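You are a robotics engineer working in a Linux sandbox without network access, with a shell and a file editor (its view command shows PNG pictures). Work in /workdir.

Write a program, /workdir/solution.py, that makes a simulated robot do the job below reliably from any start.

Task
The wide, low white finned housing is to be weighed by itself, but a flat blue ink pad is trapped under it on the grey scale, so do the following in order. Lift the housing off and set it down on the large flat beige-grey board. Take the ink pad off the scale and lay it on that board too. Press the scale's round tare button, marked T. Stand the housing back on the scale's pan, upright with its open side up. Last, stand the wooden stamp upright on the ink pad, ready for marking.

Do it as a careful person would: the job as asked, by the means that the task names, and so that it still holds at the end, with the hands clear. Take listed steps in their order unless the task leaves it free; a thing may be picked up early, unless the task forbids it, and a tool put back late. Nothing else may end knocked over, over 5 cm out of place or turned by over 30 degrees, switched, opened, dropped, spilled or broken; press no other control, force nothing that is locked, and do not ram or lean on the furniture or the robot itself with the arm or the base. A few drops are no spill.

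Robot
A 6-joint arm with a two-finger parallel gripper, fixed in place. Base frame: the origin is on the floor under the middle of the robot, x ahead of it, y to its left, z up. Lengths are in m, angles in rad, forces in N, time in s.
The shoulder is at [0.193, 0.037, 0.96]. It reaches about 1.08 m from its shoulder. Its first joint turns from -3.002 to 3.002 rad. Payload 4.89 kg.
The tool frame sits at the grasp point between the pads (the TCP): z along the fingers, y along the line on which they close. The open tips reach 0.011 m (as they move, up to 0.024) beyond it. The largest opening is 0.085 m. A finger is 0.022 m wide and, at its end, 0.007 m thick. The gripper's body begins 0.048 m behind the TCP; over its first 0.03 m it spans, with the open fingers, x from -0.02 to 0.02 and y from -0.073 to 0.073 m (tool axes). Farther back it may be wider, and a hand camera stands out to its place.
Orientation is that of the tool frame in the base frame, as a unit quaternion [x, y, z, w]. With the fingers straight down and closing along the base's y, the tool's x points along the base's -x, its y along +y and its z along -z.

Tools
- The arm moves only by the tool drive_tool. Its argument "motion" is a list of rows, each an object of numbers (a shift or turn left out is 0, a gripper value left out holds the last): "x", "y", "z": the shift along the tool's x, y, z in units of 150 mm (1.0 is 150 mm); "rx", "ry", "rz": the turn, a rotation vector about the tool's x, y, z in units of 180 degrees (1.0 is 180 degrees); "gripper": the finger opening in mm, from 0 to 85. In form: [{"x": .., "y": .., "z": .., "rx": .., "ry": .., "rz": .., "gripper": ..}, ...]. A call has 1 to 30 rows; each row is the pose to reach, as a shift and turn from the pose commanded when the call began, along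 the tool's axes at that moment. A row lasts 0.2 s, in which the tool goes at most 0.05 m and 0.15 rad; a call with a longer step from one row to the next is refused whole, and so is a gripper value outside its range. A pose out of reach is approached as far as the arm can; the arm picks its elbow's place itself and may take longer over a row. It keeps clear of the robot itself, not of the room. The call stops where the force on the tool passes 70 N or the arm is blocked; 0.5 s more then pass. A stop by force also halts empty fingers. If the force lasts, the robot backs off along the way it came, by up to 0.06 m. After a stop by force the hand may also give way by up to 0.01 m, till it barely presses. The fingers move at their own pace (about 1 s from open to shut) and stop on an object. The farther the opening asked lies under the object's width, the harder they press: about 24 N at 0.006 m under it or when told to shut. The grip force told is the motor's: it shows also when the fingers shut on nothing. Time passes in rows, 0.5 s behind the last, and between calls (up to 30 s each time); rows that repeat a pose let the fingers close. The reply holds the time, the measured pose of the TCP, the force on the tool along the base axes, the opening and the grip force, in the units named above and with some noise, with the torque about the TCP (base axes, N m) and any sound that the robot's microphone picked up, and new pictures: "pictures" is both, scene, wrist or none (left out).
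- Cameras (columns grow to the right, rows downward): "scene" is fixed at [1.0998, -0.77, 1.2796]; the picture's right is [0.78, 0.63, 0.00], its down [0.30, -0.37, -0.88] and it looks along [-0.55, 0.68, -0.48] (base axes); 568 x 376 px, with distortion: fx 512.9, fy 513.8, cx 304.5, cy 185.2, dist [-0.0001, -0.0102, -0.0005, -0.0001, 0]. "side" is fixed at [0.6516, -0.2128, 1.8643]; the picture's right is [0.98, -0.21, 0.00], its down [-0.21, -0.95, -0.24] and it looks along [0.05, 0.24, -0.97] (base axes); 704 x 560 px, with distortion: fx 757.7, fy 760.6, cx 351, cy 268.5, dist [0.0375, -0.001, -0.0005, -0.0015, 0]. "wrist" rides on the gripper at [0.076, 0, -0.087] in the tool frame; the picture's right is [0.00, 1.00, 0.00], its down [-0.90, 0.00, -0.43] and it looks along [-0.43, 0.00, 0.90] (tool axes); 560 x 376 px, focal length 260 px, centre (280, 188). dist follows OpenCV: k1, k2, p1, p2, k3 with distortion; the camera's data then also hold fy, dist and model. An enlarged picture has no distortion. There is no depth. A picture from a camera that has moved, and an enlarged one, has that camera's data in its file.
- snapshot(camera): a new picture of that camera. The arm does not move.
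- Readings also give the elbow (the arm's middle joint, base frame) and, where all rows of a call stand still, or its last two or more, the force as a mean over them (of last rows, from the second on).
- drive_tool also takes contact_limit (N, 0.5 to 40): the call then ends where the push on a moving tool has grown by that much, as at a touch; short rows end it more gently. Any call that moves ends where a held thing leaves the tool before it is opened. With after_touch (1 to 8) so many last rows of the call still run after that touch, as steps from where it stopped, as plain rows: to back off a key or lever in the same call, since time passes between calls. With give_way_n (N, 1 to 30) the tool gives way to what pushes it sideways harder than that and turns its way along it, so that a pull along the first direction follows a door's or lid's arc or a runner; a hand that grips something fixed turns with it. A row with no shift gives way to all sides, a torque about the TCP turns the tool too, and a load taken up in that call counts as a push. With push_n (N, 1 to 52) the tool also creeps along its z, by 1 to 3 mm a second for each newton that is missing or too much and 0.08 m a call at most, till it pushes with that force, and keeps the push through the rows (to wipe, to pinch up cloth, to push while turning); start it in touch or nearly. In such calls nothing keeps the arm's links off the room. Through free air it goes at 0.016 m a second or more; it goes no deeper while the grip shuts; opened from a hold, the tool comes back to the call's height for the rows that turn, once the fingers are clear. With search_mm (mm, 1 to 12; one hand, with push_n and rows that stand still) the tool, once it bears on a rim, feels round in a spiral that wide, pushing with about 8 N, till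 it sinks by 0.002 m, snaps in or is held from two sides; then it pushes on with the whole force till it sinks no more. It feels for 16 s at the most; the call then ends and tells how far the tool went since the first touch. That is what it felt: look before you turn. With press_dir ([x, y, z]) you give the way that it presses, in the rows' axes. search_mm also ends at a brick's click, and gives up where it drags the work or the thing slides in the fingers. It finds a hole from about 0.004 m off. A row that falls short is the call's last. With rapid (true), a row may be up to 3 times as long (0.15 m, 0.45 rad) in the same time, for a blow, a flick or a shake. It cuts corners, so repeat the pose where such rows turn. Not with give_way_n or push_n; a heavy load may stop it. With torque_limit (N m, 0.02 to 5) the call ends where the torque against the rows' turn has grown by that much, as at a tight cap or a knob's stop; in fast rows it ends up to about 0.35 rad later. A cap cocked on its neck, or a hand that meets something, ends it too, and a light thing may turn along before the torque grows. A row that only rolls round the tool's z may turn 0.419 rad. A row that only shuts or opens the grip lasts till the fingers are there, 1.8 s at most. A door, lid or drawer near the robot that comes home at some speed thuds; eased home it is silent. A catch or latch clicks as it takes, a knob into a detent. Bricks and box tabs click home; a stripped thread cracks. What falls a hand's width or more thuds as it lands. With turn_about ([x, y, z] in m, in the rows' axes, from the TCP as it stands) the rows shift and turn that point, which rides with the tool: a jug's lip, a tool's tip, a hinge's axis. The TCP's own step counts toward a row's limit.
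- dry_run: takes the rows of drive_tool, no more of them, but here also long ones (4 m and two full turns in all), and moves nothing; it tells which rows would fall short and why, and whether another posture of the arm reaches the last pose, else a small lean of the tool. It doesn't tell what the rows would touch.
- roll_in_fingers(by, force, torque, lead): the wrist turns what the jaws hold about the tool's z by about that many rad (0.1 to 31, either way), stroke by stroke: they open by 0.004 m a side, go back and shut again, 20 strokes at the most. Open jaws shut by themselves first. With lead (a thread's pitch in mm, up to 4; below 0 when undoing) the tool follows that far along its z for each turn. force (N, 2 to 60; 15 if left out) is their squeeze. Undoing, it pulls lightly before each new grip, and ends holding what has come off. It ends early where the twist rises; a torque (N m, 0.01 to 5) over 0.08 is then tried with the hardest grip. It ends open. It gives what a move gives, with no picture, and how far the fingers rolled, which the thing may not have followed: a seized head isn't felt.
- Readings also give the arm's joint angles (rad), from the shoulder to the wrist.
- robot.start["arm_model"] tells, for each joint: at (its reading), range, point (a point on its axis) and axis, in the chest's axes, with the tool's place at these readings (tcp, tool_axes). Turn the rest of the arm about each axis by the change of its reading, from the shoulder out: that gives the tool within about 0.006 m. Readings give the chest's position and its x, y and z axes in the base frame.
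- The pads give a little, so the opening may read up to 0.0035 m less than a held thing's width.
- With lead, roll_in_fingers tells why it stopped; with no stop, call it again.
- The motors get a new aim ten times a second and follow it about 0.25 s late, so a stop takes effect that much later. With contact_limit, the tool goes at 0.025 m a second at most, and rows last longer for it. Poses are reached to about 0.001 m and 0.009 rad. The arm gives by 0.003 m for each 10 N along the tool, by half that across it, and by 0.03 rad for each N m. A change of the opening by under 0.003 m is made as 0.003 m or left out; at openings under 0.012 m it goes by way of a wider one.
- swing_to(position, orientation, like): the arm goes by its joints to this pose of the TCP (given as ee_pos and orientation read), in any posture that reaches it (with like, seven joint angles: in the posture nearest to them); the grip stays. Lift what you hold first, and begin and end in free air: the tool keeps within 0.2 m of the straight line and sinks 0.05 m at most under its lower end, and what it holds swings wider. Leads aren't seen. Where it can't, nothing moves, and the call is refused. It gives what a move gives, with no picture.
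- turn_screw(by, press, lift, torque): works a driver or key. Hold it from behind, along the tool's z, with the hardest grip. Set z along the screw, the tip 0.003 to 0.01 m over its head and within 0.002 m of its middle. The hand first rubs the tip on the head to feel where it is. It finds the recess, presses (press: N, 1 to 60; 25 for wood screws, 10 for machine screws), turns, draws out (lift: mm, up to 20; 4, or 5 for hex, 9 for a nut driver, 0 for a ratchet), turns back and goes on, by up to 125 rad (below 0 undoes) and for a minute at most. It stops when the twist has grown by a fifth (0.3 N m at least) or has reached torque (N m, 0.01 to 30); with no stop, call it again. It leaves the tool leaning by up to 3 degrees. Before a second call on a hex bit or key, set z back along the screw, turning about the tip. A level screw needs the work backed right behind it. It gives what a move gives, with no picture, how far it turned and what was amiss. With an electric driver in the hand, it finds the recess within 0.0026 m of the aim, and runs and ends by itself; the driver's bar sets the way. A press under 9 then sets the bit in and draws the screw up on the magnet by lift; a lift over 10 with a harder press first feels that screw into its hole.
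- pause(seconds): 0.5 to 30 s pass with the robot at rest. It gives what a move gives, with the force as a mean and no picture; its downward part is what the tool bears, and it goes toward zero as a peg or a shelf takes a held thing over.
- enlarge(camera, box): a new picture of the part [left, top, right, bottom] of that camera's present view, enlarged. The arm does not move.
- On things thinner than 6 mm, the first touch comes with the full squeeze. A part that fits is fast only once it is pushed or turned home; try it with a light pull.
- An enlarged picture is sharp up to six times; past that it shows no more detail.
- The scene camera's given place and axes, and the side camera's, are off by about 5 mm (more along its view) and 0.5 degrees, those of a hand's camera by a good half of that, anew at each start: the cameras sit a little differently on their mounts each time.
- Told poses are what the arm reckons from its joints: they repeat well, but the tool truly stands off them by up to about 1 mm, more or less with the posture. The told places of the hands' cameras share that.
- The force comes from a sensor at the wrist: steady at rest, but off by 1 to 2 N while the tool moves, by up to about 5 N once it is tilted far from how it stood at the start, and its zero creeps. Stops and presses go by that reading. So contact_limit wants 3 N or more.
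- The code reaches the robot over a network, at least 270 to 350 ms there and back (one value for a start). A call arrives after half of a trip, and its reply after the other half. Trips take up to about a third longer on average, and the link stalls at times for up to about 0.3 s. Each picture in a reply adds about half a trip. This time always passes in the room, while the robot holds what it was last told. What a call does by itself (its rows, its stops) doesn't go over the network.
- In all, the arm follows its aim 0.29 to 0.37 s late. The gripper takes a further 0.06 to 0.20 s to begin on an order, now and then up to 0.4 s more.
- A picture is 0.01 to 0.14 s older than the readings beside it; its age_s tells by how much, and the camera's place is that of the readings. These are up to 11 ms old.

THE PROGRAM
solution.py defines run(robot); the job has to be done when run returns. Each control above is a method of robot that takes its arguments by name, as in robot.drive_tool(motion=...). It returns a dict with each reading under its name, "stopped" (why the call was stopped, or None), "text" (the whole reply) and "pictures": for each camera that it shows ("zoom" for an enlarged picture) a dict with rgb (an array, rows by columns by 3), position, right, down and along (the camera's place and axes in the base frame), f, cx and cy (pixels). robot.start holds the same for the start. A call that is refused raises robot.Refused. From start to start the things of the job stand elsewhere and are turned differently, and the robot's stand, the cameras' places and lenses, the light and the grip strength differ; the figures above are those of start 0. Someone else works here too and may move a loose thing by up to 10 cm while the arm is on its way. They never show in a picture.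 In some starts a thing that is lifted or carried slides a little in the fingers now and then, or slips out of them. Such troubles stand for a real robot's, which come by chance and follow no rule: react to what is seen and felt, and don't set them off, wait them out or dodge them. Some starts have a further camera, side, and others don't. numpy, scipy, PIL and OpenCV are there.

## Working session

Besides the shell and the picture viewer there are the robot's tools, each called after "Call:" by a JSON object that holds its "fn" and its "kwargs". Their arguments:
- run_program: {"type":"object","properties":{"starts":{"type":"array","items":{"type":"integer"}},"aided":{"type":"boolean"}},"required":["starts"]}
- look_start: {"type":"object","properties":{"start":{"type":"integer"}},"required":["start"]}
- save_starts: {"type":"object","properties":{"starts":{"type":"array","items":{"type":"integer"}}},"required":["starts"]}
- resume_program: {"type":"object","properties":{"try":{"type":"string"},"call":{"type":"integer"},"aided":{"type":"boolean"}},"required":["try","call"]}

Start 0 reads:
time: 0.0
ee_pos: [0.2993, -0.3568, 0.9797]
orientation: [0.0, 1.0, 0.0, 0.0]
ft_force: [0.0, 0.0, 0.0]
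moment: [0.0, 0.0, 0.0]
opening: 0.0852
grasp_force: 0.0
joint angles: [-1.297, -0.117, 0.0, 2.108, 1.993, 1.571, -1.297]
elbow: [0.053, 0.0501, 1.382]
chest position: [-0.0001, 0.0001, 0.9599]
chest axes: [[1.0, -0.0002, 0.0], [0.0002, 1.0, 0.0], [0.0, 0.0, 1.0]]
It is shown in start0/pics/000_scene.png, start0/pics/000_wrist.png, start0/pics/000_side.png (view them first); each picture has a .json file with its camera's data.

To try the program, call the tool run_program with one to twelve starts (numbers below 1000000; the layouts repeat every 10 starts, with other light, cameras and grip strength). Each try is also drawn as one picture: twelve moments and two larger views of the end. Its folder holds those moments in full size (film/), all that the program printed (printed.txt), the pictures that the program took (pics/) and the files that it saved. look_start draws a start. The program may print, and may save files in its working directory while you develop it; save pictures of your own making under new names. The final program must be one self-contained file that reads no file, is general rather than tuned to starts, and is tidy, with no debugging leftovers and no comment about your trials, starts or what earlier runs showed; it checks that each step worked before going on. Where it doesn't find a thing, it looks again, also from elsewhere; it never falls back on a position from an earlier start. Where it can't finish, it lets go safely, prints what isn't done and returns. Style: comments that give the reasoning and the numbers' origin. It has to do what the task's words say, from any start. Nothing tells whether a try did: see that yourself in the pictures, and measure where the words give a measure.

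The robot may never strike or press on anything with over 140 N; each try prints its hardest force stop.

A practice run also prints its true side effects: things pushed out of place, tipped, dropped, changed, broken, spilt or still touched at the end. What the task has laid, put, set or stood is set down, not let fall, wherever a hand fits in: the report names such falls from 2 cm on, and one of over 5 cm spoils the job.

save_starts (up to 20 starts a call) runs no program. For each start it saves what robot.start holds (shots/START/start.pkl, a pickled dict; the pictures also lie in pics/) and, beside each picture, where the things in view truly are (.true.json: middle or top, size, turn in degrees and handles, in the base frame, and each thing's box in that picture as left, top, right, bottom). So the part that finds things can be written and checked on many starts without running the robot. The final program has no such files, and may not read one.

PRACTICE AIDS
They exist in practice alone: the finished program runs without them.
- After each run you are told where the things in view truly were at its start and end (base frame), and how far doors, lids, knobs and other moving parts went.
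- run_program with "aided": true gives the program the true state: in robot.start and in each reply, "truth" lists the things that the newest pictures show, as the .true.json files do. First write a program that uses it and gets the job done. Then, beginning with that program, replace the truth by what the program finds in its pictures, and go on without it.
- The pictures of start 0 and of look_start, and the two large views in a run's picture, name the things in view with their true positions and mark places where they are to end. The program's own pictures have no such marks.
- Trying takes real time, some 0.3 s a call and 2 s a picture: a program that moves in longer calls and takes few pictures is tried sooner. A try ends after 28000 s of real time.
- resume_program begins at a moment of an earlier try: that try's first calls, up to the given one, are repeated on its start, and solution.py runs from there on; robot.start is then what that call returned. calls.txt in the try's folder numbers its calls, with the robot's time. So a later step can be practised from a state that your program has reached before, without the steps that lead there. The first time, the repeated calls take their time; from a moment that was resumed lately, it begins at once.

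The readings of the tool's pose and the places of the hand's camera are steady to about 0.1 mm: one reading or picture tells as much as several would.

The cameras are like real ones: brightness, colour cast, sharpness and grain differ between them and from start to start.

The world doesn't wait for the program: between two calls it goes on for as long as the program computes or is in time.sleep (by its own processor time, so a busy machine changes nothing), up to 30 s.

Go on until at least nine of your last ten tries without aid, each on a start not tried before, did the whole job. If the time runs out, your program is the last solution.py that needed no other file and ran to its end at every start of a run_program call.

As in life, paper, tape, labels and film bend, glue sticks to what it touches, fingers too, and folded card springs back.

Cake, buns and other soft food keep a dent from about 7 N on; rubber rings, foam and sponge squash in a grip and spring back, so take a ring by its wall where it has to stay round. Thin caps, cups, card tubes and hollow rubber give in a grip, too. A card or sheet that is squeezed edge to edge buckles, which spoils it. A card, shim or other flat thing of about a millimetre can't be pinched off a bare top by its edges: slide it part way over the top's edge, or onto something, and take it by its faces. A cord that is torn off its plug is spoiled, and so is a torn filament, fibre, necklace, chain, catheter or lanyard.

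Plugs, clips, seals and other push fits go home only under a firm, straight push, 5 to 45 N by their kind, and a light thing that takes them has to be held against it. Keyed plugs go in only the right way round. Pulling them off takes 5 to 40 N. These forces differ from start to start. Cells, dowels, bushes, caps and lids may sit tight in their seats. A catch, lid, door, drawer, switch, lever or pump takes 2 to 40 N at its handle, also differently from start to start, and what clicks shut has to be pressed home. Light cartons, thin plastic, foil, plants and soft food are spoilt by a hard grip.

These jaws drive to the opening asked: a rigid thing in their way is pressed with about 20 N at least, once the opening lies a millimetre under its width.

```bash
cd /workdir; ls -laR . | head -50; cat start0/pics/*.json; nproc; python3 -c "import cv2, numpy, scipy; print(cv2.__version__, numpy.__version__, scipy.__version__)"; pip list 2>/dev/null
```

```text
.:
total 16
drwxr-xr-x  4 agent agent 4096 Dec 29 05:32 .
drwxr-xr-x 22 root  root  4096 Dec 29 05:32 ..
drwxr-xr-x  2 agent agent 4096 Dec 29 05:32 pics
drwxr-xr-x  3 agent agent 4096 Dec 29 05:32 start0

./pics:
total 8
drwxr-xr-x 2 agent agent 4096 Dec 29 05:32 .
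drwxr-xr-x 4 agent agent 4096 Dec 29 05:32 ..

./start0:
total 12
drwxr-xr-x 3 agent agent 4096 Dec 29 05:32 .
drwxr-xr-x 4 agent agent 4096 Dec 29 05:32 ..
drwxr-xr-x 2 agent agent 4096 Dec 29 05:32 pics

./start0/pics:
total 1068
drwxr-xr-x 2 agent agent   4096 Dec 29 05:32 .
drwxr-xr-x 3 agent agent   4096 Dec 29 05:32 ..
-rw-r--r-- 1 agent agent    276 Jan  1  1970 000_scene.json
-rw-r--r-- 1 agent agent 253859 Jan  1  1970 000_scene.png
-rw-r--r-- 1 agent agent    277 Jan  1  1970 000_side.json
-rw-r--r-- 1 agent agent 567983 Jan  1  1970 000_side.png
-rw-r--r-- 1 agent agent    197 Jan  1  1970 000_wrist.json
-rw-r--r-- 1 agent agent 245881 Jan  1  1970 000_wrist.png
{"position": [1.0998, -0.77, 1.2796], "right": [0.7767, 0.6299, 0.0], "down": [0.3014, -0.3716, -0.8781], "along": [-0.5531, 0.682, -0.4785], "f": 512.9, "cx": 304.5, "cy": 185.2, "fy": 513.8, "dist": [-0.0001, -0.0102, -0.0005, -0.0001, 0], "model": "radial", "age_s": 0.116}{"position": [0.6516, -0.2128, 1.8643], "right": [0.9773, -0.2116, 0.0], "down": [-0.2053, -0.9482, -0.2424], "along": [0.0513, 0.2369, -0.9702], "f": 757.7, "cx": 351.0, "cy": 268.5, "fy": 760.6, "dist": [0.0375, -0.001, -0.0005, -0.0015, 0], "model": "radial", "age_s": 0.11}{"position": [0.2237, -0.3563, 1.0668], "right": [0.0005, 1.0, -0.0012], "down": [0.9024, 0.0001, 0.4308], "along": [0.4308, -0.0012, -0.9024], "f": 259.9, "cx": 280.0, "cy": 188.0, "age_s": 0.018}2
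4.12.0 2.3.5 1.16.1
```

View /workdir/start0/pics/000_scene.png

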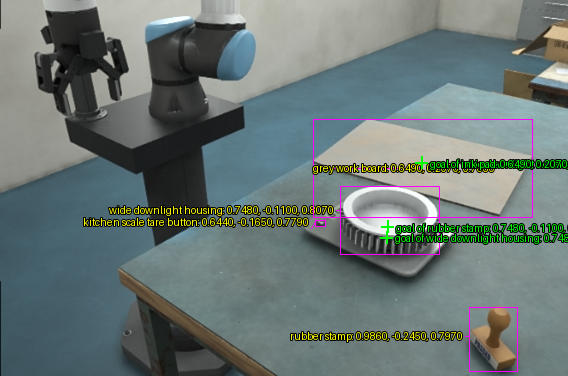

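View /workdir/start0/pics/000_wrist.png

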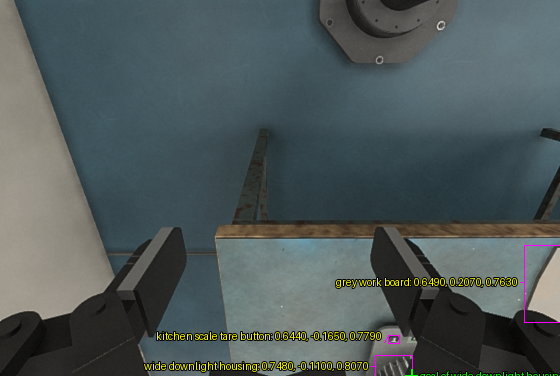

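View /workdir/start0/pics/000_side.png

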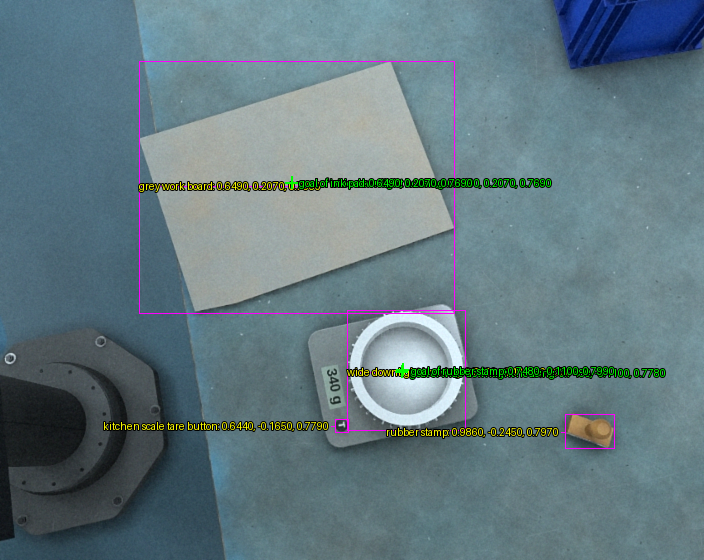

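Call:
{"fn": "save_starts", "kwargs": {"starts": [0,1,2,3,4,5,6,7,8,9,10,11,12,13,14,15,16,17,18,19]}}

```text
shots/0: start.pkl, pics/000_scene.true.json, pics/000_wrist.true.json, pics/000_side.true.json
shots/1: start.pkl, pics/000_scene.true.json, pics/000_wrist.true.json, pics/000_side.true.json
shots/2: start.pkl, pics/000_scene.true.json, pics/000_wrist.true.json, pics/000_side.true.json
shots/3: start.pkl, pics/000_scene.true.json, pics/000_wrist.true.json, pics/000_side.true.json
shots/4: start.pkl, pics/000_scene.true.json, pics/000_wrist.true.json, pics/000_side.true.json
shots/5: start.pkl, pics/000_scene.true.json, pics/000_wrist.true.json, pics/000_side.true.json
shots/6: start.pkl, pics/000_scene.true.json, pics/000_wrist.true.json, pics/000_side.true.json
shots/7: start.pkl, pics/000_scene.true.json, pics/000_wrist.true.json, pics/000_side.true.json
shots/8: start.pkl, pics/000_scene.true.json, pics/000_wrist.true.json, pics/000_side.true.json
shots/9: start.pkl, pics/000_scene.true.json, pics/000_wrist.true.json, pics/000_side.true.json
shots/10: start.pkl, pics/000_scene.true.json, pics/000_wrist.true.json, pics/000_side.true.json
shots/11: start.pkl, pics/000_scene.true.json, pics/000_wrist.true.json, pics/000_side.true.json
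shots/12: start.pkl, pics/000_scene.true.json, pics/000_wrist.true.json, pics/000_side.true.json
shots/13: start.pkl, pics/000_scene.true.json, pics/000_wrist.true.json, pics/000_side.true.json
shots/14: start.pkl, pics/000_scene.true.json, pics/000_wrist.true.json, pics/000_side.true.json
shots/15: start.pkl, pics/000_scene.true.json, pics/000_wrist.true.json, pics/000_side.true.json
shots/16: start.pkl, pics/000_scene.true.json, pics/000_wrist.true.json, pics/000_side.true.json
shots/17: start.pkl, pics/000_scene.true.json, pics/000_wrist.true.json, pics/000_side.true.json
shots/18: start.pkl, pics/000_scene.true.json, pics/000_wrist.true.json, pics/000_side.true.json
shots/19: start.pkl, pics/000_scene.true.json, pics/000_wrist.true.json, pics/000_side.true.json
```

```bash
cd /workdir; ls shots/0 shots/0/pics; cat shots/0/pics/*.true.json; python3 -c "
import pickle
d=pickle.load(open('shots/0/start.pkl','rb'))
for k,v in d.items():
    if k=='pictures':
        for c,p in v.items(): print(c,{a:(b if a!='rgb' else b.shape) for a,b in p.items()})
    else: print(k,v)
"
```

```text
shots/0:
pics
start.pkl

shots/0/pics:
000_scene.json
000_scene.png
000_scene.true.json
000_side.json
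000_side.png
000_side.true.json
000_wrist.json
000_wrist.png
000_wrist.true.json
{"time_s": 0.0, "things": [{"name": "wide downlight housing", "centre": [0.748, -0.11, 0.807], "size": [0.162, 0.162, 0.034], "yaw": -90.0, "tilt": 0, "foot_top_z": [0.79, 0.824], "box": [340, 186, 439, 254]}, {"name": "grey work board", "centre": [0.649, 0.207, 0.763], "size": [0.418, 0.3, 0.006], "yaw": 6.0, "tilt": 0, "foot_top_z": [0.76, 0.766], "box": [313, 119, 532, 217]}, {"name": "kitchen scale tare button", "centre": [0.644, -0.165, 0.779], "handles": [[0.644, -0.165, 0.781]], "moves": "slides", "axis": [0.0, 0.0, -1.0], "now": -0.0, "shut_open": [0.0, 0.002], "box": [315, 220, 325, 226]}, {"name": "kitchen scale pan", "top": [0.748, -0.11, 0.778], "size": [0.146, 0.14], "yaw": -90.0}, {"name": "rubber stamp", "centre": [0.986, -0.245, 0.797], "size": [0.06, 0.028, 0.074], "yaw": -32.0, "tilt": 0, "foot_top_z": [0.76, 0.834], "box": [469, 307, 517, 371]}]}{"time_s": 0.0, "things": [{"name": "wide downlight housing", "centre": [0.748, -0.11, 0.807], "size": [0.162, 0.162, 0.034], "yaw": -90.0, "tilt": 0, "foot_top_z": [0.79, 0.824], "box": [347, 310, 465, 430]}, {"name": "grey work board", "centre": [0.649, 0.207, 0.763], "size": [0.418, 0.3, 0.006], "yaw": 6.0, "tilt": 0, "foot_top_z": [0.76, 0.766], "box": [139, 61, 454, 313]}, {"name": "kitchen scale tare button", "centre": [0.644, -0.165, 0.779], "handles": [[0.644, -0.165, 0.781]], "moves": "slides", "axis": [0.0, 0.0, -1.0], "now": -0.0, "shut_open": [0.0, 0.002], "box": [335, 419, 348, 432]}, {"name": "kitchen scale pan", "top": [0.748, -0.11, 0.778], "size": [0.146, 0.14], "yaw": -90.0}, {"name": "rubber stamp", "centre": [0.986, -0.245, 0.797], "size": [0.06, 0.028, 0.074], "yaw": -32.0, "tilt": 0, "foot_top_z": [0.76, 0.834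], "box": [565, 414, 614, 448]}]}{"time_s": 0.0, "things": [{"name": "wide downlight housing", "centre": [0.748, -0.11, 0.807], "size": [0.162, 0.162, 0.034], "yaw": -90.0, "tilt": 0, "foot_top_z": [0.79, 0.824], "box": [375, 355, 412, 376]}, {"name": "grey work board", "centre": [0.649, 0.207, 0.763], "size": [0.418, 0.3, 0.006], "yaw": 6.0, "tilt": 0, "foot_top_z": [0.76, 0.766], "box": [524, 245, 560, 322]}, {"name": "kitchen scale tare button", "centre": [0.644, -0.165, 0.779], "handles": [[0.644, -0.165, 0.781]], "moves": "slides", "axis": [0.0, 0.0, -1.0], "now": -0.0, "shut_open": [0.0, 0.002], "box": [388, 335, 399, 343]}, {"name": "kitchen scale pan", "top": [0.748, -0.11, 0.778], "size": [0.146, 0.14], "yaw": -90.0}, {"name": "rubber stamp", "centre": [0.986, -0.245, 0.797], "size": [0.06, 0.028, 0.074], "yaw": -32.0, "tilt": 0, "foot_top_z": [0.76, 0.834]}]}stopped None
text time: 0.0
ee_pos: [0.2993, -0.3568, 0.9797]
orientation: [0.0, 1.0, 0.0, 0.0]
ft_force: [0.0, 0.0, 0.0]
moment: [0.0, 0.0, 0.0]
opening: 0.0852
grasp_force: 0.0
joint angles: [-1.297, -0.117, 0.0, 2.108, 1.993, 1.571, -1.297]
elbow: [0.053, 0.0501, 1.382]
chest position: [-0.0001, 0.0001, 0.9599]
chest axes: [[1.0, -0.0002, 0.0], [0.0002, 1.0, 0.0], [0.0, 0.0, 1.0]]
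time 0.0
ee_pos [0.2993, -0.3568, 0.9797]
orientation [0.0, 1.0, 0.0, 0.0]
ft_force [0.0, 0.0, 0.0]
moment [0.0, 0.0, 0.0]
opening 0.0852
grasp_force 0.0
joint angles [-1.297, -0.117, 0.0, 2.108, 1.993, 1.571, -1.297]
elbow [0.053, 0.0501, 1.382]
chest position [-0.0001, 0.0001, 0.9599]
chest axes [[1.0, -0.0002, 0.0], [0.0002, 1.0, 0.0], [0.0, 0.0, 1.0]]
scene {'position': array([ 1.0998, -0.77  ,  1.2796]), 'right': array([0.7767, 0.6299, 0.    ]), 'down': array([ 0.3014, -0.3716, -0.8781]), 'along': array([-0.5531,  0.682 , -0.4785]), 'f': 512.9, 'cx': 304.5, 'cy': 185.2, 'fy': 513.8, 'dist': array([-0.0001, -0.0102, -0.0005, -0.0001,  0.    ]), 'model': 'radial', 'age_s': 0.116, 'rgb': (376, 568, 3)}
wrist {'position': array([ 0.2237, -0.3563,  1.0668]), 'right': array([ 5.0e-04,  1.0e+00, -1.2e-03]), 'down': array([9.024e-01, 1.000e-04, 4.308e-01]), 'along': array([ 0.4308, -0.0012, -0.9024]), 'f': 259.9, 'cx': 280.0, 'cy': 188.0, 'age_s': 0.018, 'rgb': (376, 560, 3)}
side {'position': array([ 0.6516, -0.2128,  1.8643]), 'right': array([ 0.9773, -0.2116,  0.    ]), 'down': array([-0.2053, -0.9482, -0.2424]), 'along': array([ 0.0513,  0.2369, -0.9702]), 'f': 757.7, 'cx': 351.0, 'cy': 268.5, 'fy': 760.6, 'dist': array([ 0.0375, -0.001 , -0.0005, -0.0015,  0.    ]), 'model': 'radial', 'age_s': 0.11, 'rgb': (560, 704, 3)}
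arm_model {'at': [-1.29626, -0.11694, 0.0, 2.10888, 1.99247, 1.57132, -1.29661], 'range': [[-2.96706, 2.96706], [-1.65806, 1.95477], [0.0, 0.0], [0.03491, 2.86234], [-1.15192, 4.76475], [-2.96706, 2.96706], [-3.05433, 3.05433]], 'point': [[0.06, 0.0, 0.0], [0.1928, 0.0374, 0.0], [0.1928, 0.0374, 0.0], [0.0533, 0.0496, 0.4221], [0.1503, -0.2947, 0.2618], [0.2725, -0.2603, 0.2618], [0.2996, -0.3566, 0.1619]], 'axis': [[0.0, 0.0, 1.0], [0.9626, 0.2711, 0.0], [0.0, 0.0, 0.0], [0.9626, 0.2711, 0.0], [-0.9626, -0.2711, 0.0], [-0.2711, 0.9626, -0.0005], [-0.0003, -0.0006, -1.0]], 'slides': [False, False, False, False, False, False, False], 'tcp': [0.2996, -0.3567, 0.0198], 'tool_axes': [[-1.0, -0.0002, 0.0003], [-0.0002, 1.0, -0.0006], [-0.0003, -0.0006, -1.0]]}
```

```bash
cd /workdir; python3 -c "
import pickle,json,numpy as np
for s in range(20):
    d=pickle.load(open(f'shots/{s}/start.pkl','rb'))
    print('==',s,d['ee_pos'],d['orientation'],d.get('chest_position'),{c:(p['rgb'].shape[:2],np.round(p['position'],2).tolist(),p['f']) for c,p in d['pictures'].items()})
    seen={}
    for c in ['scene','side','wrist']:
        t=json.load(open(f'shots/{s}/pics/000_{c}.true.json'))
        t=t if isinstance(t,list) else t.get('things',t)
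        for o in t:
            seen.setdefault(o['name'],o)
    for n,o in seen.items(): print('   ',{k:v for k,v in o.items() if k!='box'})
"
```

```text
== 0 [0.2993, -0.3568, 0.9797] [0.0, 1.0, 0.0, 0.0] None {'scene': ((376, 568), [1.1, -0.77, 1.28], 512.9), 'wrist': ((376, 560), [0.22, -0.36, 1.07], 259.9), 'side': ((560, 704), [0.65, -0.21, 1.86], 757.7)}
    {'name': 'wide downlight housing', 'centre': [0.748, -0.11, 0.807], 'size': [0.162, 0.162, 0.034], 'yaw': -90.0, 'tilt': 0, 'foot_top_z': [0.79, 0.824]}
    {'name': 'grey work board', 'centre': [0.649, 0.207, 0.763], 'size': [0.418, 0.3, 0.006], 'yaw': 6.0, 'tilt': 0, 'foot_top_z': [0.76, 0.766]}
    {'name': 'kitchen scale tare button', 'centre': [0.644, -0.165, 0.779], 'handles': [[0.644, -0.165, 0.781]], 'moves': 'slides', 'axis': [0.0, 0.0, -1.0], 'now': -0.0, 'shut_open': [0.0, 0.002]}
    {'name': 'kitchen scale pan', 'top': [0.748, -0.11, 0.778], 'size': [0.146, 0.14], 'yaw': -90.0}
    {'name': 'rubber stamp', 'centre': [0.986, -0.245, 0.797], 'size': [0.06, 0.028, 0.074], 'yaw': -32.0, 'tilt': 0, 'foot_top_z': [0.76, 0.834]}
== 1 [0.536, -0.1798, 0.9941] [0.0, 1.0, 0.0, 0.0] None {'scene': ((376, 568), [0.51, -0.73, 1.24], 472.5), 'wrist': ((376, 560), [0.46, -0.18, 1.08], 259.9), 'side': ((560, 704), [0.72, 0.27, 1.78], 693.3)}
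    {'name': 'wide downlight housing', 'centre': [0.698, -0.11, 0.807], 'size': [0.162, 0.162, 0.034], 'yaw': -90.0, 'tilt': 0, 'foot_top_z': [0.79, 0.824]}
    {'name': 'grey work board', 'centre': [0.693, 0.166, 0.763], 'size': [0.418, 0.3, 0.006], 'yaw': -176.0, 'tilt': 0, 'foot_top_z': [0.76, 0.766]}
    {'name': 'kitchen scale tare button', 'centre': [0.594, -0.165, 0.779], 'handles': [[0.594, -0.165, 0.781]], 'moves': 'slides', 'axis': [0.0, 0.0, -1.0], 'now': -0.0, 'shut_open': [0.0, 0.002]}
    {'name': 'kitchen scale pan', 'top': [0.698, -0.11, 0.778], 'size': [0.146, 0.14], 'yaw': -90.0}
    {'name': 'rubber stamp', 'centre': [1.053, -0.084, 0.797], 'size': [0.06, 0.028, 0.074], 'yaw': 73.0, 'tilt': 0, 'foot_top_z': [0.76, 0.834]}
    {'name': 'kitchen scale', 'centre': [0.68, -0.11, 0.769], 'size': [0.17, 0.22, 0.018], 'yaw': -90.0, 'tilt': 0, 'foot_top_z': [0.76, 0.778]}
== 2 [0.4184, -0.2072, 0.9994] [0.0, 1.0, 0.0, 0.0] None {'scene': ((376, 568), [0.44, -0.8, 1.15], 534.1), 'wrist': ((376, 560), [0.34, -0.21, 1.09], 259.9), 'side': ((560, 704), [0.76, 0.13, 1.78], 709.1)}
    {'name': 'wide downlight housing', 'centre': [0.698, -0.21, 0.807], 'size': [0.162, 0.162, 0.034], 'yaw': -90.0, 'tilt': 0, 'foot_top_z': [0.79, 0.824]}
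    {'name': 'grey work board', 'centre': [0.641, 0.148, 0.763], 'size': [0.418, 0.3, 0.006], 'yaw': -8.0, 'tilt': 0, 'foot_top_z': [0.76, 0.766]}
    {'name': 'kitchen scale tare button', 'centre': [0.594, -0.265, 0.779], 'handles': [[0.594, -0.265, 0.781]], 'moves': 'slides', 'axis': [0.0, 0.0, -1.0], 'now': -0.0, 'shut_open': [0.0, 0.002]}
    {'name': 'kitchen scale pan', 'top': [0.698, -0.21, 0.778], 'size': [0.146, 0.14], 'yaw': -90.0}
    {'name': 'rubber stamp', 'centre': [0.928, -0.166, 0.797], 'size': [0.06, 0.028, 0.074], 'yaw': 43.0, 'tilt': 0, 'foot_top_z': [0.76, 0.834]}
    {'name': 'kitchen scale', 'centre': [0.68, -0.21, 0.769], 'size': [0.17, 0.22, 0.018], 'yaw': -90.0, 'tilt': 0, 'foot_top_z': [0.76, 0.778]}
== 3 [0.5396, 0.1523, 1.0284] [0.0, 1.0, 0.001, 0.0] None {'scene': ((376, 568), [1.07, -0.68, 1.13], 534.1), 'wrist': ((376, 560), [0.46, 0.15, 1.12], 259.9), 'side': ((560, 704), [0.83, -0.12, 1.76], 579.8)}
    {'name': 'wide downlight housing', 'centre': [0.698, -0.16, 0.807], 'size': [0.162, 0.162, 0.034], 'yaw': -90.0, 'tilt': 0, 'foot_top_z': [0.79, 0.824]}
    {'name': 'grey work board', 'centre': [0.629, 0.147, 0.763], 'size': [0.418, 0.3, 0.006], 'yaw': -166.0, 'tilt': 0, 'foot_top_z': [0.76, 0.766]}
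    {'name': 'kitchen scale tare button', 'centre': [0.594, -0.215, 0.779], 'handles': [[0.594, -0.215, 0.781]], 'moves': 'slides', 'axis': [0.0, 0.0, -1.0], 'now': -0.0, 'shut_open': [0.0, 0.002]}
    {'name': 'kitchen scale pan', 'top': [0.698, -0.16, 0.778], 'size': [0.146, 0.14], 'yaw': -90.0}
    {'name': 'rubber stamp', 'centre': [0.921, 0.0, 0.797], 'size': [0.06, 0.028, 0.074], 'yaw': 15.0, 'tilt': 0, 'foot_top_z': [0.76, 0.834]}
    {'name': 'kitchen scale', 'centre': [0.68, -0.16, 0.769], 'size': [0.17, 0.22, 0.018], 'yaw': -90.0, 'tilt': 0, 'foot_top_z': [0.76, 0.778]}
== 4 [0.5288, 0.186, 0.9986] [0.0, 1.0, 0.0, 0.0] None {'scene': ((376, 568), [1.41, -0.55, 1.26], 490.0), 'wrist': ((376, 560), [0.45, 0.19, 1.09], 259.9), 'side': ((560, 704), [0.85, -0.12, 1.87], 441.0)}
    {'name': 'wide downlight housing', 'centre': [0.648, -0.21, 0.807], 'size': [0.162, 0.162, 0.034], 'yaw': -90.0, 'tilt': 0, 'foot_top_z': [0.79, 0.824]}
    {'name': 'grey work board', 'centre': [0.724, 0.122, 0.763], 'size': [0.418, 0.3, 0.006], 'yaw': 17.0, 'tilt': 0, 'foot_top_z': [0.76, 0.766]}
    {'name': 'kitchen scale tare button', 'centre': [0.544, -0.265, 0.779], 'handles': [[0.544, -0.265, 0.781]], 'moves': 'slides', 'axis': [0.0, 0.0, -1.0], 'now': -0.0, 'shut_open': [0.0, 0.002]}
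    {'name': 'kitchen scale pan', 'top': [0.648, -0.21, 0.778], 'size': [0.146, 0.14], 'yaw': -90.0}
    {'name': 'rubber stamp', 'centre': [1.044, -0.298, 0.797], 'size': [0.06, 0.028, 0.074], 'yaw': -36.0, 'tilt': 0, 'foot_top_z': [0.76, 0.834]}
== 5 [0.6095, 0.07, 0.9802] [0.001, 1.0, 0.0, 0.001] None {'scene': ((376, 568), [1.14, -0.54, 1.1], 533.2), 'wrist': ((376, 560), [0.53, 0.07, 1.07], 259.9), 'side': ((560, 704), [1.05, 0.18, 2.0], 767.6)}
    {'name': 'wide downlight housing', 'centre': [0.698, -0.16, 0.807], 'size': [0.162, 0.162, 0.034], 'yaw': -90.0, 'tilt': 0, 'foot_top_z': [0.79, 0.824]}
    {'name': 'grey work board', 'centre': [0.614, 0.179, 0.763], 'size': [0.418, 0.3, 0.006], 'yaw': -3.0, 'tilt': 0, 'foot_top_z': [0.76, 0.766]}
    {'name': 'kitchen scale tare button', 'centre': [0.594, -0.215, 0.779], 'handles': [[0.594, -0.215, 0.781]], 'moves': 'slides', 'axis': [0.0, 0.0, -1.0], 'now': -0.0, 'shut_open': [0.0, 0.002]}
    {'name': 'kitchen scale pan', 'top': [0.698, -0.16, 0.778], 'size': [0.146, 0.14], 'yaw': -90.0}
    {'name': 'rubber stamp', 'centre': [0.78, -0.036, 0.797], 'size': [0.06, 0.028, 0.074], 'yaw': -21.0, 'tilt': 0, 'foot_top_z': [0.76, 0.834]}
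    {'name': 'kitchen scale', 'centre': [0.68, -0.16, 0.769], 'size': [0.17, 0.22, 0.018], 'yaw': -90.0, 'tilt': 0, 'foot_top_z': [0.76, 0.778]}
== 6 [0.3633, -0.3009, 1.0793] [0.0, 1.0, -0.001, 0.001] None {'scene': ((376, 568), [0.99, -0.83, 1.13], 493.4), 'wrist': ((376, 560), [0.29, -0.3, 1.17], 259.9), 'side': ((560, 704), [0.67, -0.12, 1.85], 463.0)}
    {'name': 'wide downlight housing', 'centre': [0.698, -0.16, 0.807], 'size': [0.162, 0.162, 0.034], 'yaw': -90.0, 'tilt': 0, 'foot_top_z': [0.79, 0.824]}
    {'name': 'grey work board', 'centre': [0.61, 0.164, 0.763], 'size': [0.418, 0.3, 0.006], 'yaw': 93.0, 'tilt': 0, 'foot_top_z': [0.76, 0.766]}
    {'name': 'ink pad', 'centre': [0.698, -0.16, 0.784], 'size': [0.1, 0.07, 0.012], 'yaw': -90.0, 'tilt': 0, 'foot_top_z': [0.778, 0.79]}
    {'name': 'kitchen scale tare button', 'centre': [0.594, -0.215, 0.779], 'handles': [[0.594, -0.215, 0.781]], 'moves': 'slides', 'axis': [0.0, 0.0, -1.0], 'now': -0.0, 'shut_open': [0.0, 0.002]}
    {'name': 'kitchen scale pan', 'top': [0.698, -0.16, 0.778], 'size': [0.146, 0.14], 'yaw': -90.0}
    {'name': 'rubber stamp', 'centre': [0.995, -0.102, 0.797], 'size': [0.06, 0.028, 0.074], 'yaw': 10.0, 'tilt': 0, 'foot_top_z': [0.76, 0.834]}
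== 7 [0.5151, 0.3346, 1.0569] [0.0, 1.0, 0.0, 0.0] None {'scene': ((376, 568), [1.32, -0.38, 1.09], 534.1), 'wrist': ((376, 560), [0.44, 0.33, 1.14], 259.9), 'side': ((560, 704), [0.54, -0.24, 1.72], 767.6)}
    {'name': 'wide downlight housing', 'centre': [0.748, -0.16, 0.807], 'size': [0.162, 0.162, 0.034], 'yaw': -90.0, 'tilt': 0, 'foot_top_z': [0.79, 0.824]}
    {'name': 'grey work board', 'centre': [0.607, 0.21, 0.763], 'size': [0.418, 0.3, 0.006], 'yaw': 179.0, 'tilt': 0, 'foot_top_z': [0.76, 0.766]}
    {'name': 'kitchen scale tare button', 'centre': [0.644, -0.215, 0.779], 'handles': [[0.644, -0.215, 0.781]], 'moves': 'slides', 'axis': [0.0, 0.0, -1.0], 'now': -0.0, 'shut_open': [0.0, 0.002]}
    {'name': 'kitchen scale pan', 'top': [0.748, -0.16, 0.778], 'size': [0.146, 0.14], 'yaw': -90.0}
    {'name': 'rubber stamp', 'centre': [0.849, -0.015, 0.797], 'size': [0.06, 0.028, 0.074], 'yaw': -94.0, 'tilt': 0, 'foot_top_z': [0.76, 0.834]}
== 8 [0.458, -0.2276, 0.9819] [0.0, 1.0, 0.0, 0.001] None {'scene': ((376, 568), [0.79, 0.84, 1.28], 483.5), 'wrist': ((376, 560), [0.38, -0.23, 1.07], 259.9), 'side': ((560, 704), [0.79, 0.07, 1.83], 741.5)}
    {'name': 'wide downlight housing', 'centre': [0.648, -0.21, 0.807], 'size': [0.162, 0.162, 0.034], 'yaw': -90.0, 'tilt': 0, 'foot_top_z': [0.79, 0.824]}
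    {'name': 'grey work board', 'centre': [0.765, 0.129, 0.763], 'size': [0.418, 0.3, 0.006], 'yaw': 105.0, 'tilt': 0, 'foot_top_z': [0.76, 0.766]}
    {'name': 'kitchen scale tare button', 'centre': [0.544, -0.265, 0.779], 'handles': [[0.544, -0.265, 0.781]], 'moves': 'slides', 'axis': [0.0, 0.0, -1.0], 'now': -0.0, 'shut_open': [0.0, 0.002]}
    {'name': 'kitchen scale pan', 'top': [0.648, -0.21, 0.778], 'size': [0.146, 0.14], 'yaw': -90.0}
    {'name': 'rubber stamp', 'centre': [0.886, -0.336, 0.797], 'size': [0.06, 0.028, 0.074], 'yaw': -62.0, 'tilt': 0, 'foot_top_z': [0.76, 0.834]}
    {'name': 'kitchen scale', 'centre': [0.63, -0.21, 0.769], 'size': [0.17, 0.22, 0.018], 'yaw': -90.0, 'tilt': 0, 'foot_top_z': [0.76, 0.778]}
== 9 [0.4109, 0.2071, 1.0203] [0.0, 1.0, 0.0, 0.0] None {'scene': ((376, 568), [0.78, -0.74, 1.2], 514.4), 'wrist': ((376, 560), [0.34, 0.21, 1.11], 259.9), 'side': ((560, 704), [0.76, -0.17, 1.71], 586.8)}
    {'name': 'wide downlight housing', 'centre': [0.648, -0.21, 0.807], 'size': [0.162, 0.162, 0.034], 'yaw': -90.0, 'tilt': 0, 'foot_top_z': [0.79, 0.824]}
    {'name': 'grey work board', 'centre': [0.707, 0.108, 0.763], 'size': [0.418, 0.3, 0.006], 'yaw': -88.0, 'tilt': 0, 'foot_top_z': [0.76, 0.766]}
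    {'name': 'kitchen scale tare button', 'centre': [0.544, -0.265, 0.779], 'handles': [[0.544, -0.265, 0.781]], 'moves': 'slides', 'axis': [0.0, 0.0, -1.0], 'now': -0.0, 'shut_open': [0.0, 0.002]}
    {'name': 'kitchen scale pan', 'top': [0.648, -0.21, 0.778], 'size': [0.146, 0.14], 'yaw': -90.0}
    {'name': 'rubber stamp', 'centre': [0.788, -0.168, 0.797], 'size': [0.06, 0.028, 0.074], 'yaw': 7.0, 'tilt': 0, 'foot_top_z': [0.76, 0.834]}
== 10 [0.3283, -0.3127, 1.0552] [0.0, 1.0, -0.001, 0.0] None {'scene': ((376, 568), [0.85, -0.82, 1.31], 469.9), 'wrist': ((376, 560), [0.25, -0.31, 1.14], 259.9), 'side': ((560, 704), [0.78, 0.05, 1.87], 585.6)}
    {'name': 'wide downlight housing', 'centre': [0.748, -0.11, 0.807], 'size': [0.162, 0.162, 0.034], 'yaw': -90.0, 'tilt': 0, 'foot_top_z': [0.79, 0.824]}
    {'name': 'grey work board', 'centre': [0.649, 0.207, 0.763], 'size': [0.418, 0.3, 0.006], 'yaw': 6.0, 'tilt': 0, 'foot_top_z': [0.76, 0.766]}
    {'name': 'kitchen scale tare button', 'centre': [0.644, -0.165, 0.779], 'handles': [[0.644, -0.165, 0.781]], 'moves': 'slides', 'axis': [0.0, 0.0, -1.0], 'now': -0.0, 'shut_open': [0.0, 0.002]}
    {'name': 'kitchen scale pan', 'top': [0.748, -0.11, 0.778], 'size': [0.146, 0.14], 'yaw': -90.0}
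    {'name': 'rubber stamp', 'centre': [0.986, -0.245, 0.797], 'size': [0.06, 0.028, 0.074], 'yaw': -32.0, 'tilt': 0, 'foot_top_z': [0.76, 0.834]}
== 11 [0.5603, -0.0013, 1.0554] [0.0, 1.0, 0.0, 0.0] None {'scene': ((376, 568), [1.18, -0.64, 1.15], 534.1), 'wrist': ((376, 560), [0.48, -0.0, 1.14], 259.9), 'side': ((560, 704), [0.78, -0.12, 1.78], 555.7)}
    {'name': 'wide downlight housing', 'centre': [0.698, -0.11, 0.807], 'size': [0.162, 0.162, 0.034], 'yaw': -90.0, 'tilt': 0, 'foot_top_z': [0.79, 0.824]}
    {'name': 'grey work board', 'centre': [0.693, 0.166, 0.763], 'size': [0.418, 0.3, 0.006], 'yaw': -176.0, 'tilt': 0, 'foot_top_z': [0.76, 0.766]}
    {'name': 'ink pad', 'centre': [0.698, -0.11, 0.784], 'size': [0.1, 0.07, 0.012], 'yaw': -90.0, 'tilt': 0, 'foot_top_z': [0.778, 0.79]}
    {'name': 'kitchen scale tare button', 'centre': [0.594, -0.165, 0.779], 'handles': [[0.594, -0.165, 0.781]], 'moves': 'slides', 'axis': [0.0, 0.0, -1.0], 'now': -0.0, 'shut_open': [0.0, 0.002]}
    {'name': 'kitchen scale pan', 'top': [0.698, -0.11, 0.778], 'size': [0.146, 0.14], 'yaw': -90.0}
    {'name': 'rubber stamp', 'centre': [1.053, -0.084, 0.797], 'size': [0.06, 0.028, 0.074], 'yaw': 73.0, 'tilt': 0, 'foot_top_z': [0.76, 0.834]}
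    {'name': 'kitchen scale', 'centre': [0.68, -0.11, 0.769], 'size': [0.17, 0.22, 0.018], 'yaw': -90.0, 'tilt': 0, 'foot_top_z': [0.76, 0.778]}
== 12 [0.5453, 0.1283, 1.058] [0.0, 1.0, 0.0, -0.001] None {'scene': ((376, 568), [1.01, -0.71, 1.24], 534.1), 'wrist': ((376, 560), [0.47, 0.13, 1.14], 259.9), 'side': ((560, 704), [0.98, -0.0, 1.73], 595.9)}
    {'name': 'wide downlight housing', 'centre': [0.698, -0.21, 0.807], 'size': [0.162, 0.162, 0.034], 'yaw': -90.0, 'tilt': 0, 'foot_top_z': [0.79, 0.824]}
    {'name': 'grey work board', 'centre': [0.641, 0.148, 0.763], 'size': [0.418, 0.3, 0.006], 'yaw': -8.0, 'tilt': 0, 'foot_top_z': [0.76, 0.766]}
    {'name': 'kitchen scale tare button', 'centre': [0.594, -0.265, 0.779], 'handles': [[0.594, -0.265, 0.781]], 'moves': 'slides', 'axis': [0.0, 0.0, -1.0], 'now': -0.0, 'shut_open': [0.0, 0.002]}
    {'name': 'kitchen scale pan', 'top': [0.698, -0.21, 0.778], 'size': [0.146, 0.14], 'yaw': -90.0}
    {'name': 'rubber stamp', 'centre': [0.928, -0.166, 0.797], 'size': [0.06, 0.028, 0.074], 'yaw': 43.0, 'tilt': 0, 'foot_top_z': [0.76, 0.834]}
== 13 [0.5748, -0.114, 0.9897] [0.0, 1.0, 0.0, 0.0] None {'scene': ((376, 568), [0.52, -0.8, 1.06], 534.1), 'wrist': ((376, 560), [0.5, -0.11, 1.08], 259.9), 'side': ((560, 704), [0.69, -0.15, 1.77], 699.3)}
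    {'name': 'wide downlight housing', 'centre': [0.698, -0.16, 0.807], 'size': [0.162, 0.162, 0.034], 'yaw': -90.0, 'tilt': 0, 'foot_top_z': [0.79, 0.824]}
    {'name': 'grey work board', 'centre': [0.629, 0.147, 0.763], 'size': [0.418, 0.3, 0.006], 'yaw': -166.0, 'tilt': 0, 'foot_top_z': [0.76, 0.766]}
    {'name': 'ink pad', 'centre': [0.698, -0.16, 0.784], 'size': [0.1, 0.07, 0.012], 'yaw': -90.0, 'tilt': 0, 'foot_top_z': [0.778, 0.79]}
    {'name': 'kitchen scale tare button', 'centre': [0.594, -0.215, 0.779], 'handles': [[0.594, -0.215, 0.781]], 'moves': 'slides', 'axis': [0.0, 0.0, -1.0], 'now': -0.0, 'shut_open': [0.0, 0.002]}
    {'name': 'kitchen scale pan', 'top': [0.698, -0.16, 0.778], 'size': [0.146, 0.14], 'yaw': -90.0}
    {'name': 'rubber stamp', 'centre': [0.921, 0.0, 0.797], 'size': [0.06, 0.028, 0.074], 'yaw': 15.0, 'tilt': 0, 'foot_top_z': [0.76, 0.834]}
    {'name': 'kitchen scale', 'centre': [0.68, -0.16, 0.769], 'size': [0.17, 0.22, 0.018], 'yaw': -90.0, 'tilt': 0, 'foot_top_z': [0.76, 0.778]}
== 14 [0.5388, 0.1551, 0.9838] [0.0, 1.0, 0.001, 0.0] None {'scene': ((376, 568), [0.18, -0.72, 1.31], 534.1), 'wrist': ((376, 560), [0.46, 0.15, 1.07], 259.9), 'side': ((560, 704), [0.85, -0.06, 1.87], 489.1)}
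    {'name': 'wide downlight housing', 'centre': [0.648, -0.21, 0.807], 'size': [0.162, 0.162, 0.034], 'yaw': -90.0, 'tilt': 0, 'foot_top_z': [0.79, 0.824]}
    {'name': 'grey work board', 'centre': [0.724, 0.122, 0.763], 'size': [0.418, 0.3, 0.006], 'yaw': 17.0, 'tilt': 0, 'foot_top_z': [0.76, 0.766]}
    {'name': 'kitchen scale tare button', 'centre': [0.544, -0.265, 0.779], 'handles': [[0.544, -0.265, 0.781]], 'moves': 'slides', 'axis': [0.0, 0.0, -1.0], 'now': -0.0, 'shut_open': [0.0, 0.002]}
    {'name': 'kitchen scale pan', 'top': [0.648, -0.21, 0.778], 'size': [0.146, 0.14], 'yaw': -90.0}
    {'name': 'rubber stamp', 'centre': [1.044, -0.298, 0.797], 'size': [0.06, 0.028, 0.074], 'yaw': -36.0, 'tilt': 0, 'foot_top_z': [0.76, 0.834]}
    {'name': 'kitchen scale', 'centre': [0.63, -0.21, 0.769], 'size': [0.17, 0.22, 0.018], 'yaw': -90.0, 'tilt': 0, 'foot_top_z': [0.76, 0.778]}
== 15 [0.5256, 0.3423, 1.0678] [0.0, 1.0, -0.001, 0.0] None {'scene': ((376, 568), [1.2, -0.4, 1.25], 497.3), 'wrist': ((376, 560), [0.45, 0.34, 1.15], 259.9), 'side': ((560, 704), [0.8, 0.03, 1.72], 705.5)}
    {'name': 'wide downlight housing', 'centre': [0.698, -0.16, 0.807], 'size': [0.162, 0.162, 0.034], 'yaw': -90.0, 'tilt': 0, 'foot_top_z': [0.79, 0.824]}
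    {'name': 'grey work board', 'centre': [0.614, 0.179, 0.763], 'size': [0.418, 0.3, 0.006], 'yaw': -3.0, 'tilt': 0, 'foot_top_z': [0.76, 0.766]}
    {'name': 'kitchen scale tare button', 'centre': [0.594, -0.215, 0.779], 'handles': [[0.594, -0.215, 0.781]], 'moves': 'slides', 'axis': [0.0, 0.0, -1.0], 'now': -0.0, 'shut_open': [0.0, 0.002]}
    {'name': 'kitchen scale pan', 'top': [0.698, -0.16, 0.778], 'size': [0.146, 0.14], 'yaw': -90.0}
    {'name': 'rubber stamp', 'centre': [0.78, -0.036, 0.797], 'size': [0.06, 0.028, 0.074], 'yaw': -21.0, 'tilt': 0, 'foot_top_z': [0.76, 0.834]}
== 16 [0.5207, 0.2067, 0.9858] [0.0, 1.0, 0.0, 0.0] None {'scene': ((376, 568), [1.36, -0.42, 1.22], 534.1), 'wrist': ((376, 560), [0.44, 0.21, 1.07], 259.9), 'side': ((560, 704), [0.74, 0.3, 1.78], 613.0)}
    {'name': 'wide downlight housing', 'centre': [0.698, -0.16, 0.807], 'size': [0.162, 0.162, 0.034], 'yaw': -90.0, 'tilt': 0, 'foot_top_z': [0.79, 0.824]}
    {'name': 'grey work board', 'centre': [0.61, 0.164, 0.763], 'size': [0.418, 0.3, 0.006], 'yaw': 93.0, 'tilt': 0, 'foot_top_z': [0.76, 0.766]}
    {'name': 'kitchen scale tare button', 'centre': [0.594, -0.215, 0.779], 'handles': [[0.594, -0.215, 0.781]], 'moves': 'slides', 'axis': [0.0, 0.0, -1.0], 'now': -0.0, 'shut_open': [0.0, 0.002]}
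    {'name': 'kitchen scale pan', 'top': [0.698, -0.16, 0.778], 'size': [0.146, 0.14], 'yaw': -90.0}
    {'name': 'rubber stamp', 'centre': [0.995, -0.102, 0.797], 'size': [0.06, 0.028, 0.074], 'yaw': 10.0, 'tilt': 0, 'foot_top_z': [0.76, 0.834]}
== 17 [0.5301, 0.1827, 0.9743] [-0.001, 1.0, 0.0, 0.001] None {'scene': ((376, 568), [0.93, -0.69, 1.15], 517.1), 'wrist': ((376, 560), [0.45, 0.18, 1.06], 259.9), 'side': ((560, 704), [0.56, 0.19, 1.77], 578.0)}
    {'name': 'wide downlight housing', 'centre': [0.748, -0.16, 0.807], 'size': [0.162, 0.162, 0.034], 'yaw': -90.0, 'tilt': 0, 'foot_top_z': [0.79, 0.824]}
    {'name': 'grey work board', 'centre': [0.607, 0.21, 0.763], 'size': [0.418, 0.3, 0.006], 'yaw': 179.0, 'tilt': 0, 'foot_top_z': [0.76, 0.766]}
    {'name': 'kitchen scale tare button', 'centre': [0.644, -0.215, 0.779], 'handles': [[0.644, -0.215, 0.781]], 'moves': 'slides', 'axis': [0.0, 0.0, -1.0], 'now': -0.0, 'shut_open': [0.0, 0.002]}
    {'name': 'kitchen scale pan', 'top': [0.748, -0.16, 0.778], 'size': [0.146, 0.14], 'yaw': -90.0}
    {'name': 'rubber stamp', 'centre': [0.849, -0.015, 0.797], 'size': [0.06, 0.028, 0.074], 'yaw': -94.0, 'tilt': 0, 'foot_top_z': [0.76, 0.834]}
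    {'name': 'kitchen scale', 'centre': [0.73, -0.16, 0.769], 'size': [0.17, 0.22, 0.018], 'yaw': -90.0, 'tilt': 0, 'foot_top_z': [0.76, 0.778]}
== 18 [0.3722, -0.4079, 1.0227] [0.0, 1.0, 0.0, 0.0] None {'scene': ((376, 568), [0.69, -0.92, 1.13], 500.8), 'wrist': ((376, 560), [0.3, -0.41, 1.11], 259.9), 'side': ((560, 704), [0.69, -0.12, 1.84], 505.5)}
    {'name': 'wide downlight housing', 'centre': [0.648, -0.21, 0.807], 'size': [0.162, 0.162, 0.034], 'yaw': -90.0, 'tilt': 0, 'foot_top_z': [0.79, 0.824]}
    {'name': 'grey work board', 'centre': [0.765, 0.129, 0.763], 'size': [0.418, 0.3, 0.006], 'yaw': 105.0, 'tilt': 0, 'foot_top_z': [0.76, 0.766]}
    {'name': 'ink pad', 'centre': [0.648, -0.21, 0.784], 'size': [0.1, 0.07, 0.012], 'yaw': -90.0, 'tilt': 0, 'foot_top_z': [0.778, 0.79]}
    {'name': 'kitchen scale tare button', 'centre': [0.544, -0.265, 0.779], 'handles': [[0.544, -0.265, 0.781]], 'moves': 'slides', 'axis': [0.0, 0.0, -1.0], 'now': -0.0, 'shut_open': [0.0, 0.002]}
    {'name': 'kitchen scale pan', 'top': [0.648, -0.21, 0.778], 'size': [0.146, 0.14], 'yaw': -90.0}
    {'name': 'rubber stamp', 'centre': [0.886, -0.336, 0.797], 'size': [0.06, 0.028, 0.074], 'yaw': -62.0, 'tilt': 0, 'foot_top_z': [0.76, 0.834]}
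    {'name': 'kitchen scale', 'centre': [0.63, -0.21, 0.769], 'size': [0.17, 0.22, 0.018], 'yaw': -90.0, 'tilt': 0, 'foot_top_z': [0.76, 0.778]}
== 19 [0.5505, 0.1352, 1.0303] [0.001, 1.0, -0.001, -0.001] None {'scene': ((376, 568), [0.99, -0.65, 1.18], 534.1), 'wrist': ((376, 560), [0.47, 0.14, 1.12], 259.9), 'side': ((560, 704), [0.73, -0.15, 1.72], 634.9)}
    {'name': 'wide downlight housing', 'centre': [0.648, -0.21, 0.807], 'size': [0.162, 0.162, 0.034], 'yaw': -90.0, 'tilt': 0, 'foot_top_z': [0.79, 0.824]}
    {'name': 'grey work board', 'centre': [0.707, 0.108, 0.763], 'size': [0.418, 0.3, 0.006], 'yaw': -88.0, 'tilt': 0, 'foot_top_z': [0.76, 0.766]}
    {'name': 'kitchen scale tare button', 'centre': [0.544, -0.265, 0.779], 'handles': [[0.544, -0.265, 0.781]], 'moves': 'slides', 'axis': [0.0, 0.0, -1.0], 'now': -0.0, 'shut_open': [0.0, 0.002]}
    {'name': 'kitchen scale pan', 'top': [0.648, -0.21, 0.778], 'size': [0.146, 0.14], 'yaw': -90.0}
    {'name': 'rubber stamp', 'centre': [0.788, -0.168, 0.797], 'size': [0.06, 0.028, 0.074], 'yaw': 7.0, 'tilt': 0, 'foot_top_z': [0.76, 0.834]}
    {'name': 'kitchen scale', 'centre': [0.63, -0.21, 0.769], 'size': [0.17, 0.22, 0.018], 'yaw': -90.0, 'tilt': 0, 'foot_top_z': [0.76, 0.778]}
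```

```bash
cd /workdir; mkdir -p dev/out; cat > dev/mont.py <<'E'
import cv2, numpy as np, sys
def mont(ims, cols, w=None, labels=None):
    if w: ims=[cv2.resize(i,(w,int(i.shape[0]*w/i.shape[1])),interpolation=cv2.INTER_AREA if w<i.shape[1] else cv2.INTER_CUBIC) for i in ims]
    H=max(i.shape[0] for i in ims); W=max(i.shape[1] for i in ims)
    rows=(len(ims)+cols-1)//cols
    out=np.zeros((rows*H,cols*W,3),np.uint8)
    for k,i in enumerate(ims):
        r,c=divmod(k,cols); out[r*H:r*H+i.shape[0],c*W:c*W+i.shape[1]]=i
        if labels: cv2.putText(out,str(labels[k]),(c*W+4,r*H+16),0,0.5,(0,255,255),1)
    return out
if __name__=='__main__':
    o,cols,w=sys.argv[1],int(sys.argv[2]),int(sys.argv[3])
    fs=sys.argv[4:]
    cv2.imwrite(o,mont([cv2.imread(f) for f in fs],cols,w,[f.replace('/pics/','/')[-28:] for f in fs]))
E
python3 dev/mont.py dev/out/sc.png 4 480 $(for i in $(seq 0 19); do echo shots/$i/pics/000_scene.png; done)
python3 dev/mont.py dev/out/si.png 5 400 $(for i in $(seq 0 19); do echo shots/$i/pics/000_side.png; done)
python3 dev/mont.py dev/out/wr.png 4 480 $(for i in $(seq 0 19); do echo shots/$i/pics/000_wrist.png; done)
```

```text
(no output)
```

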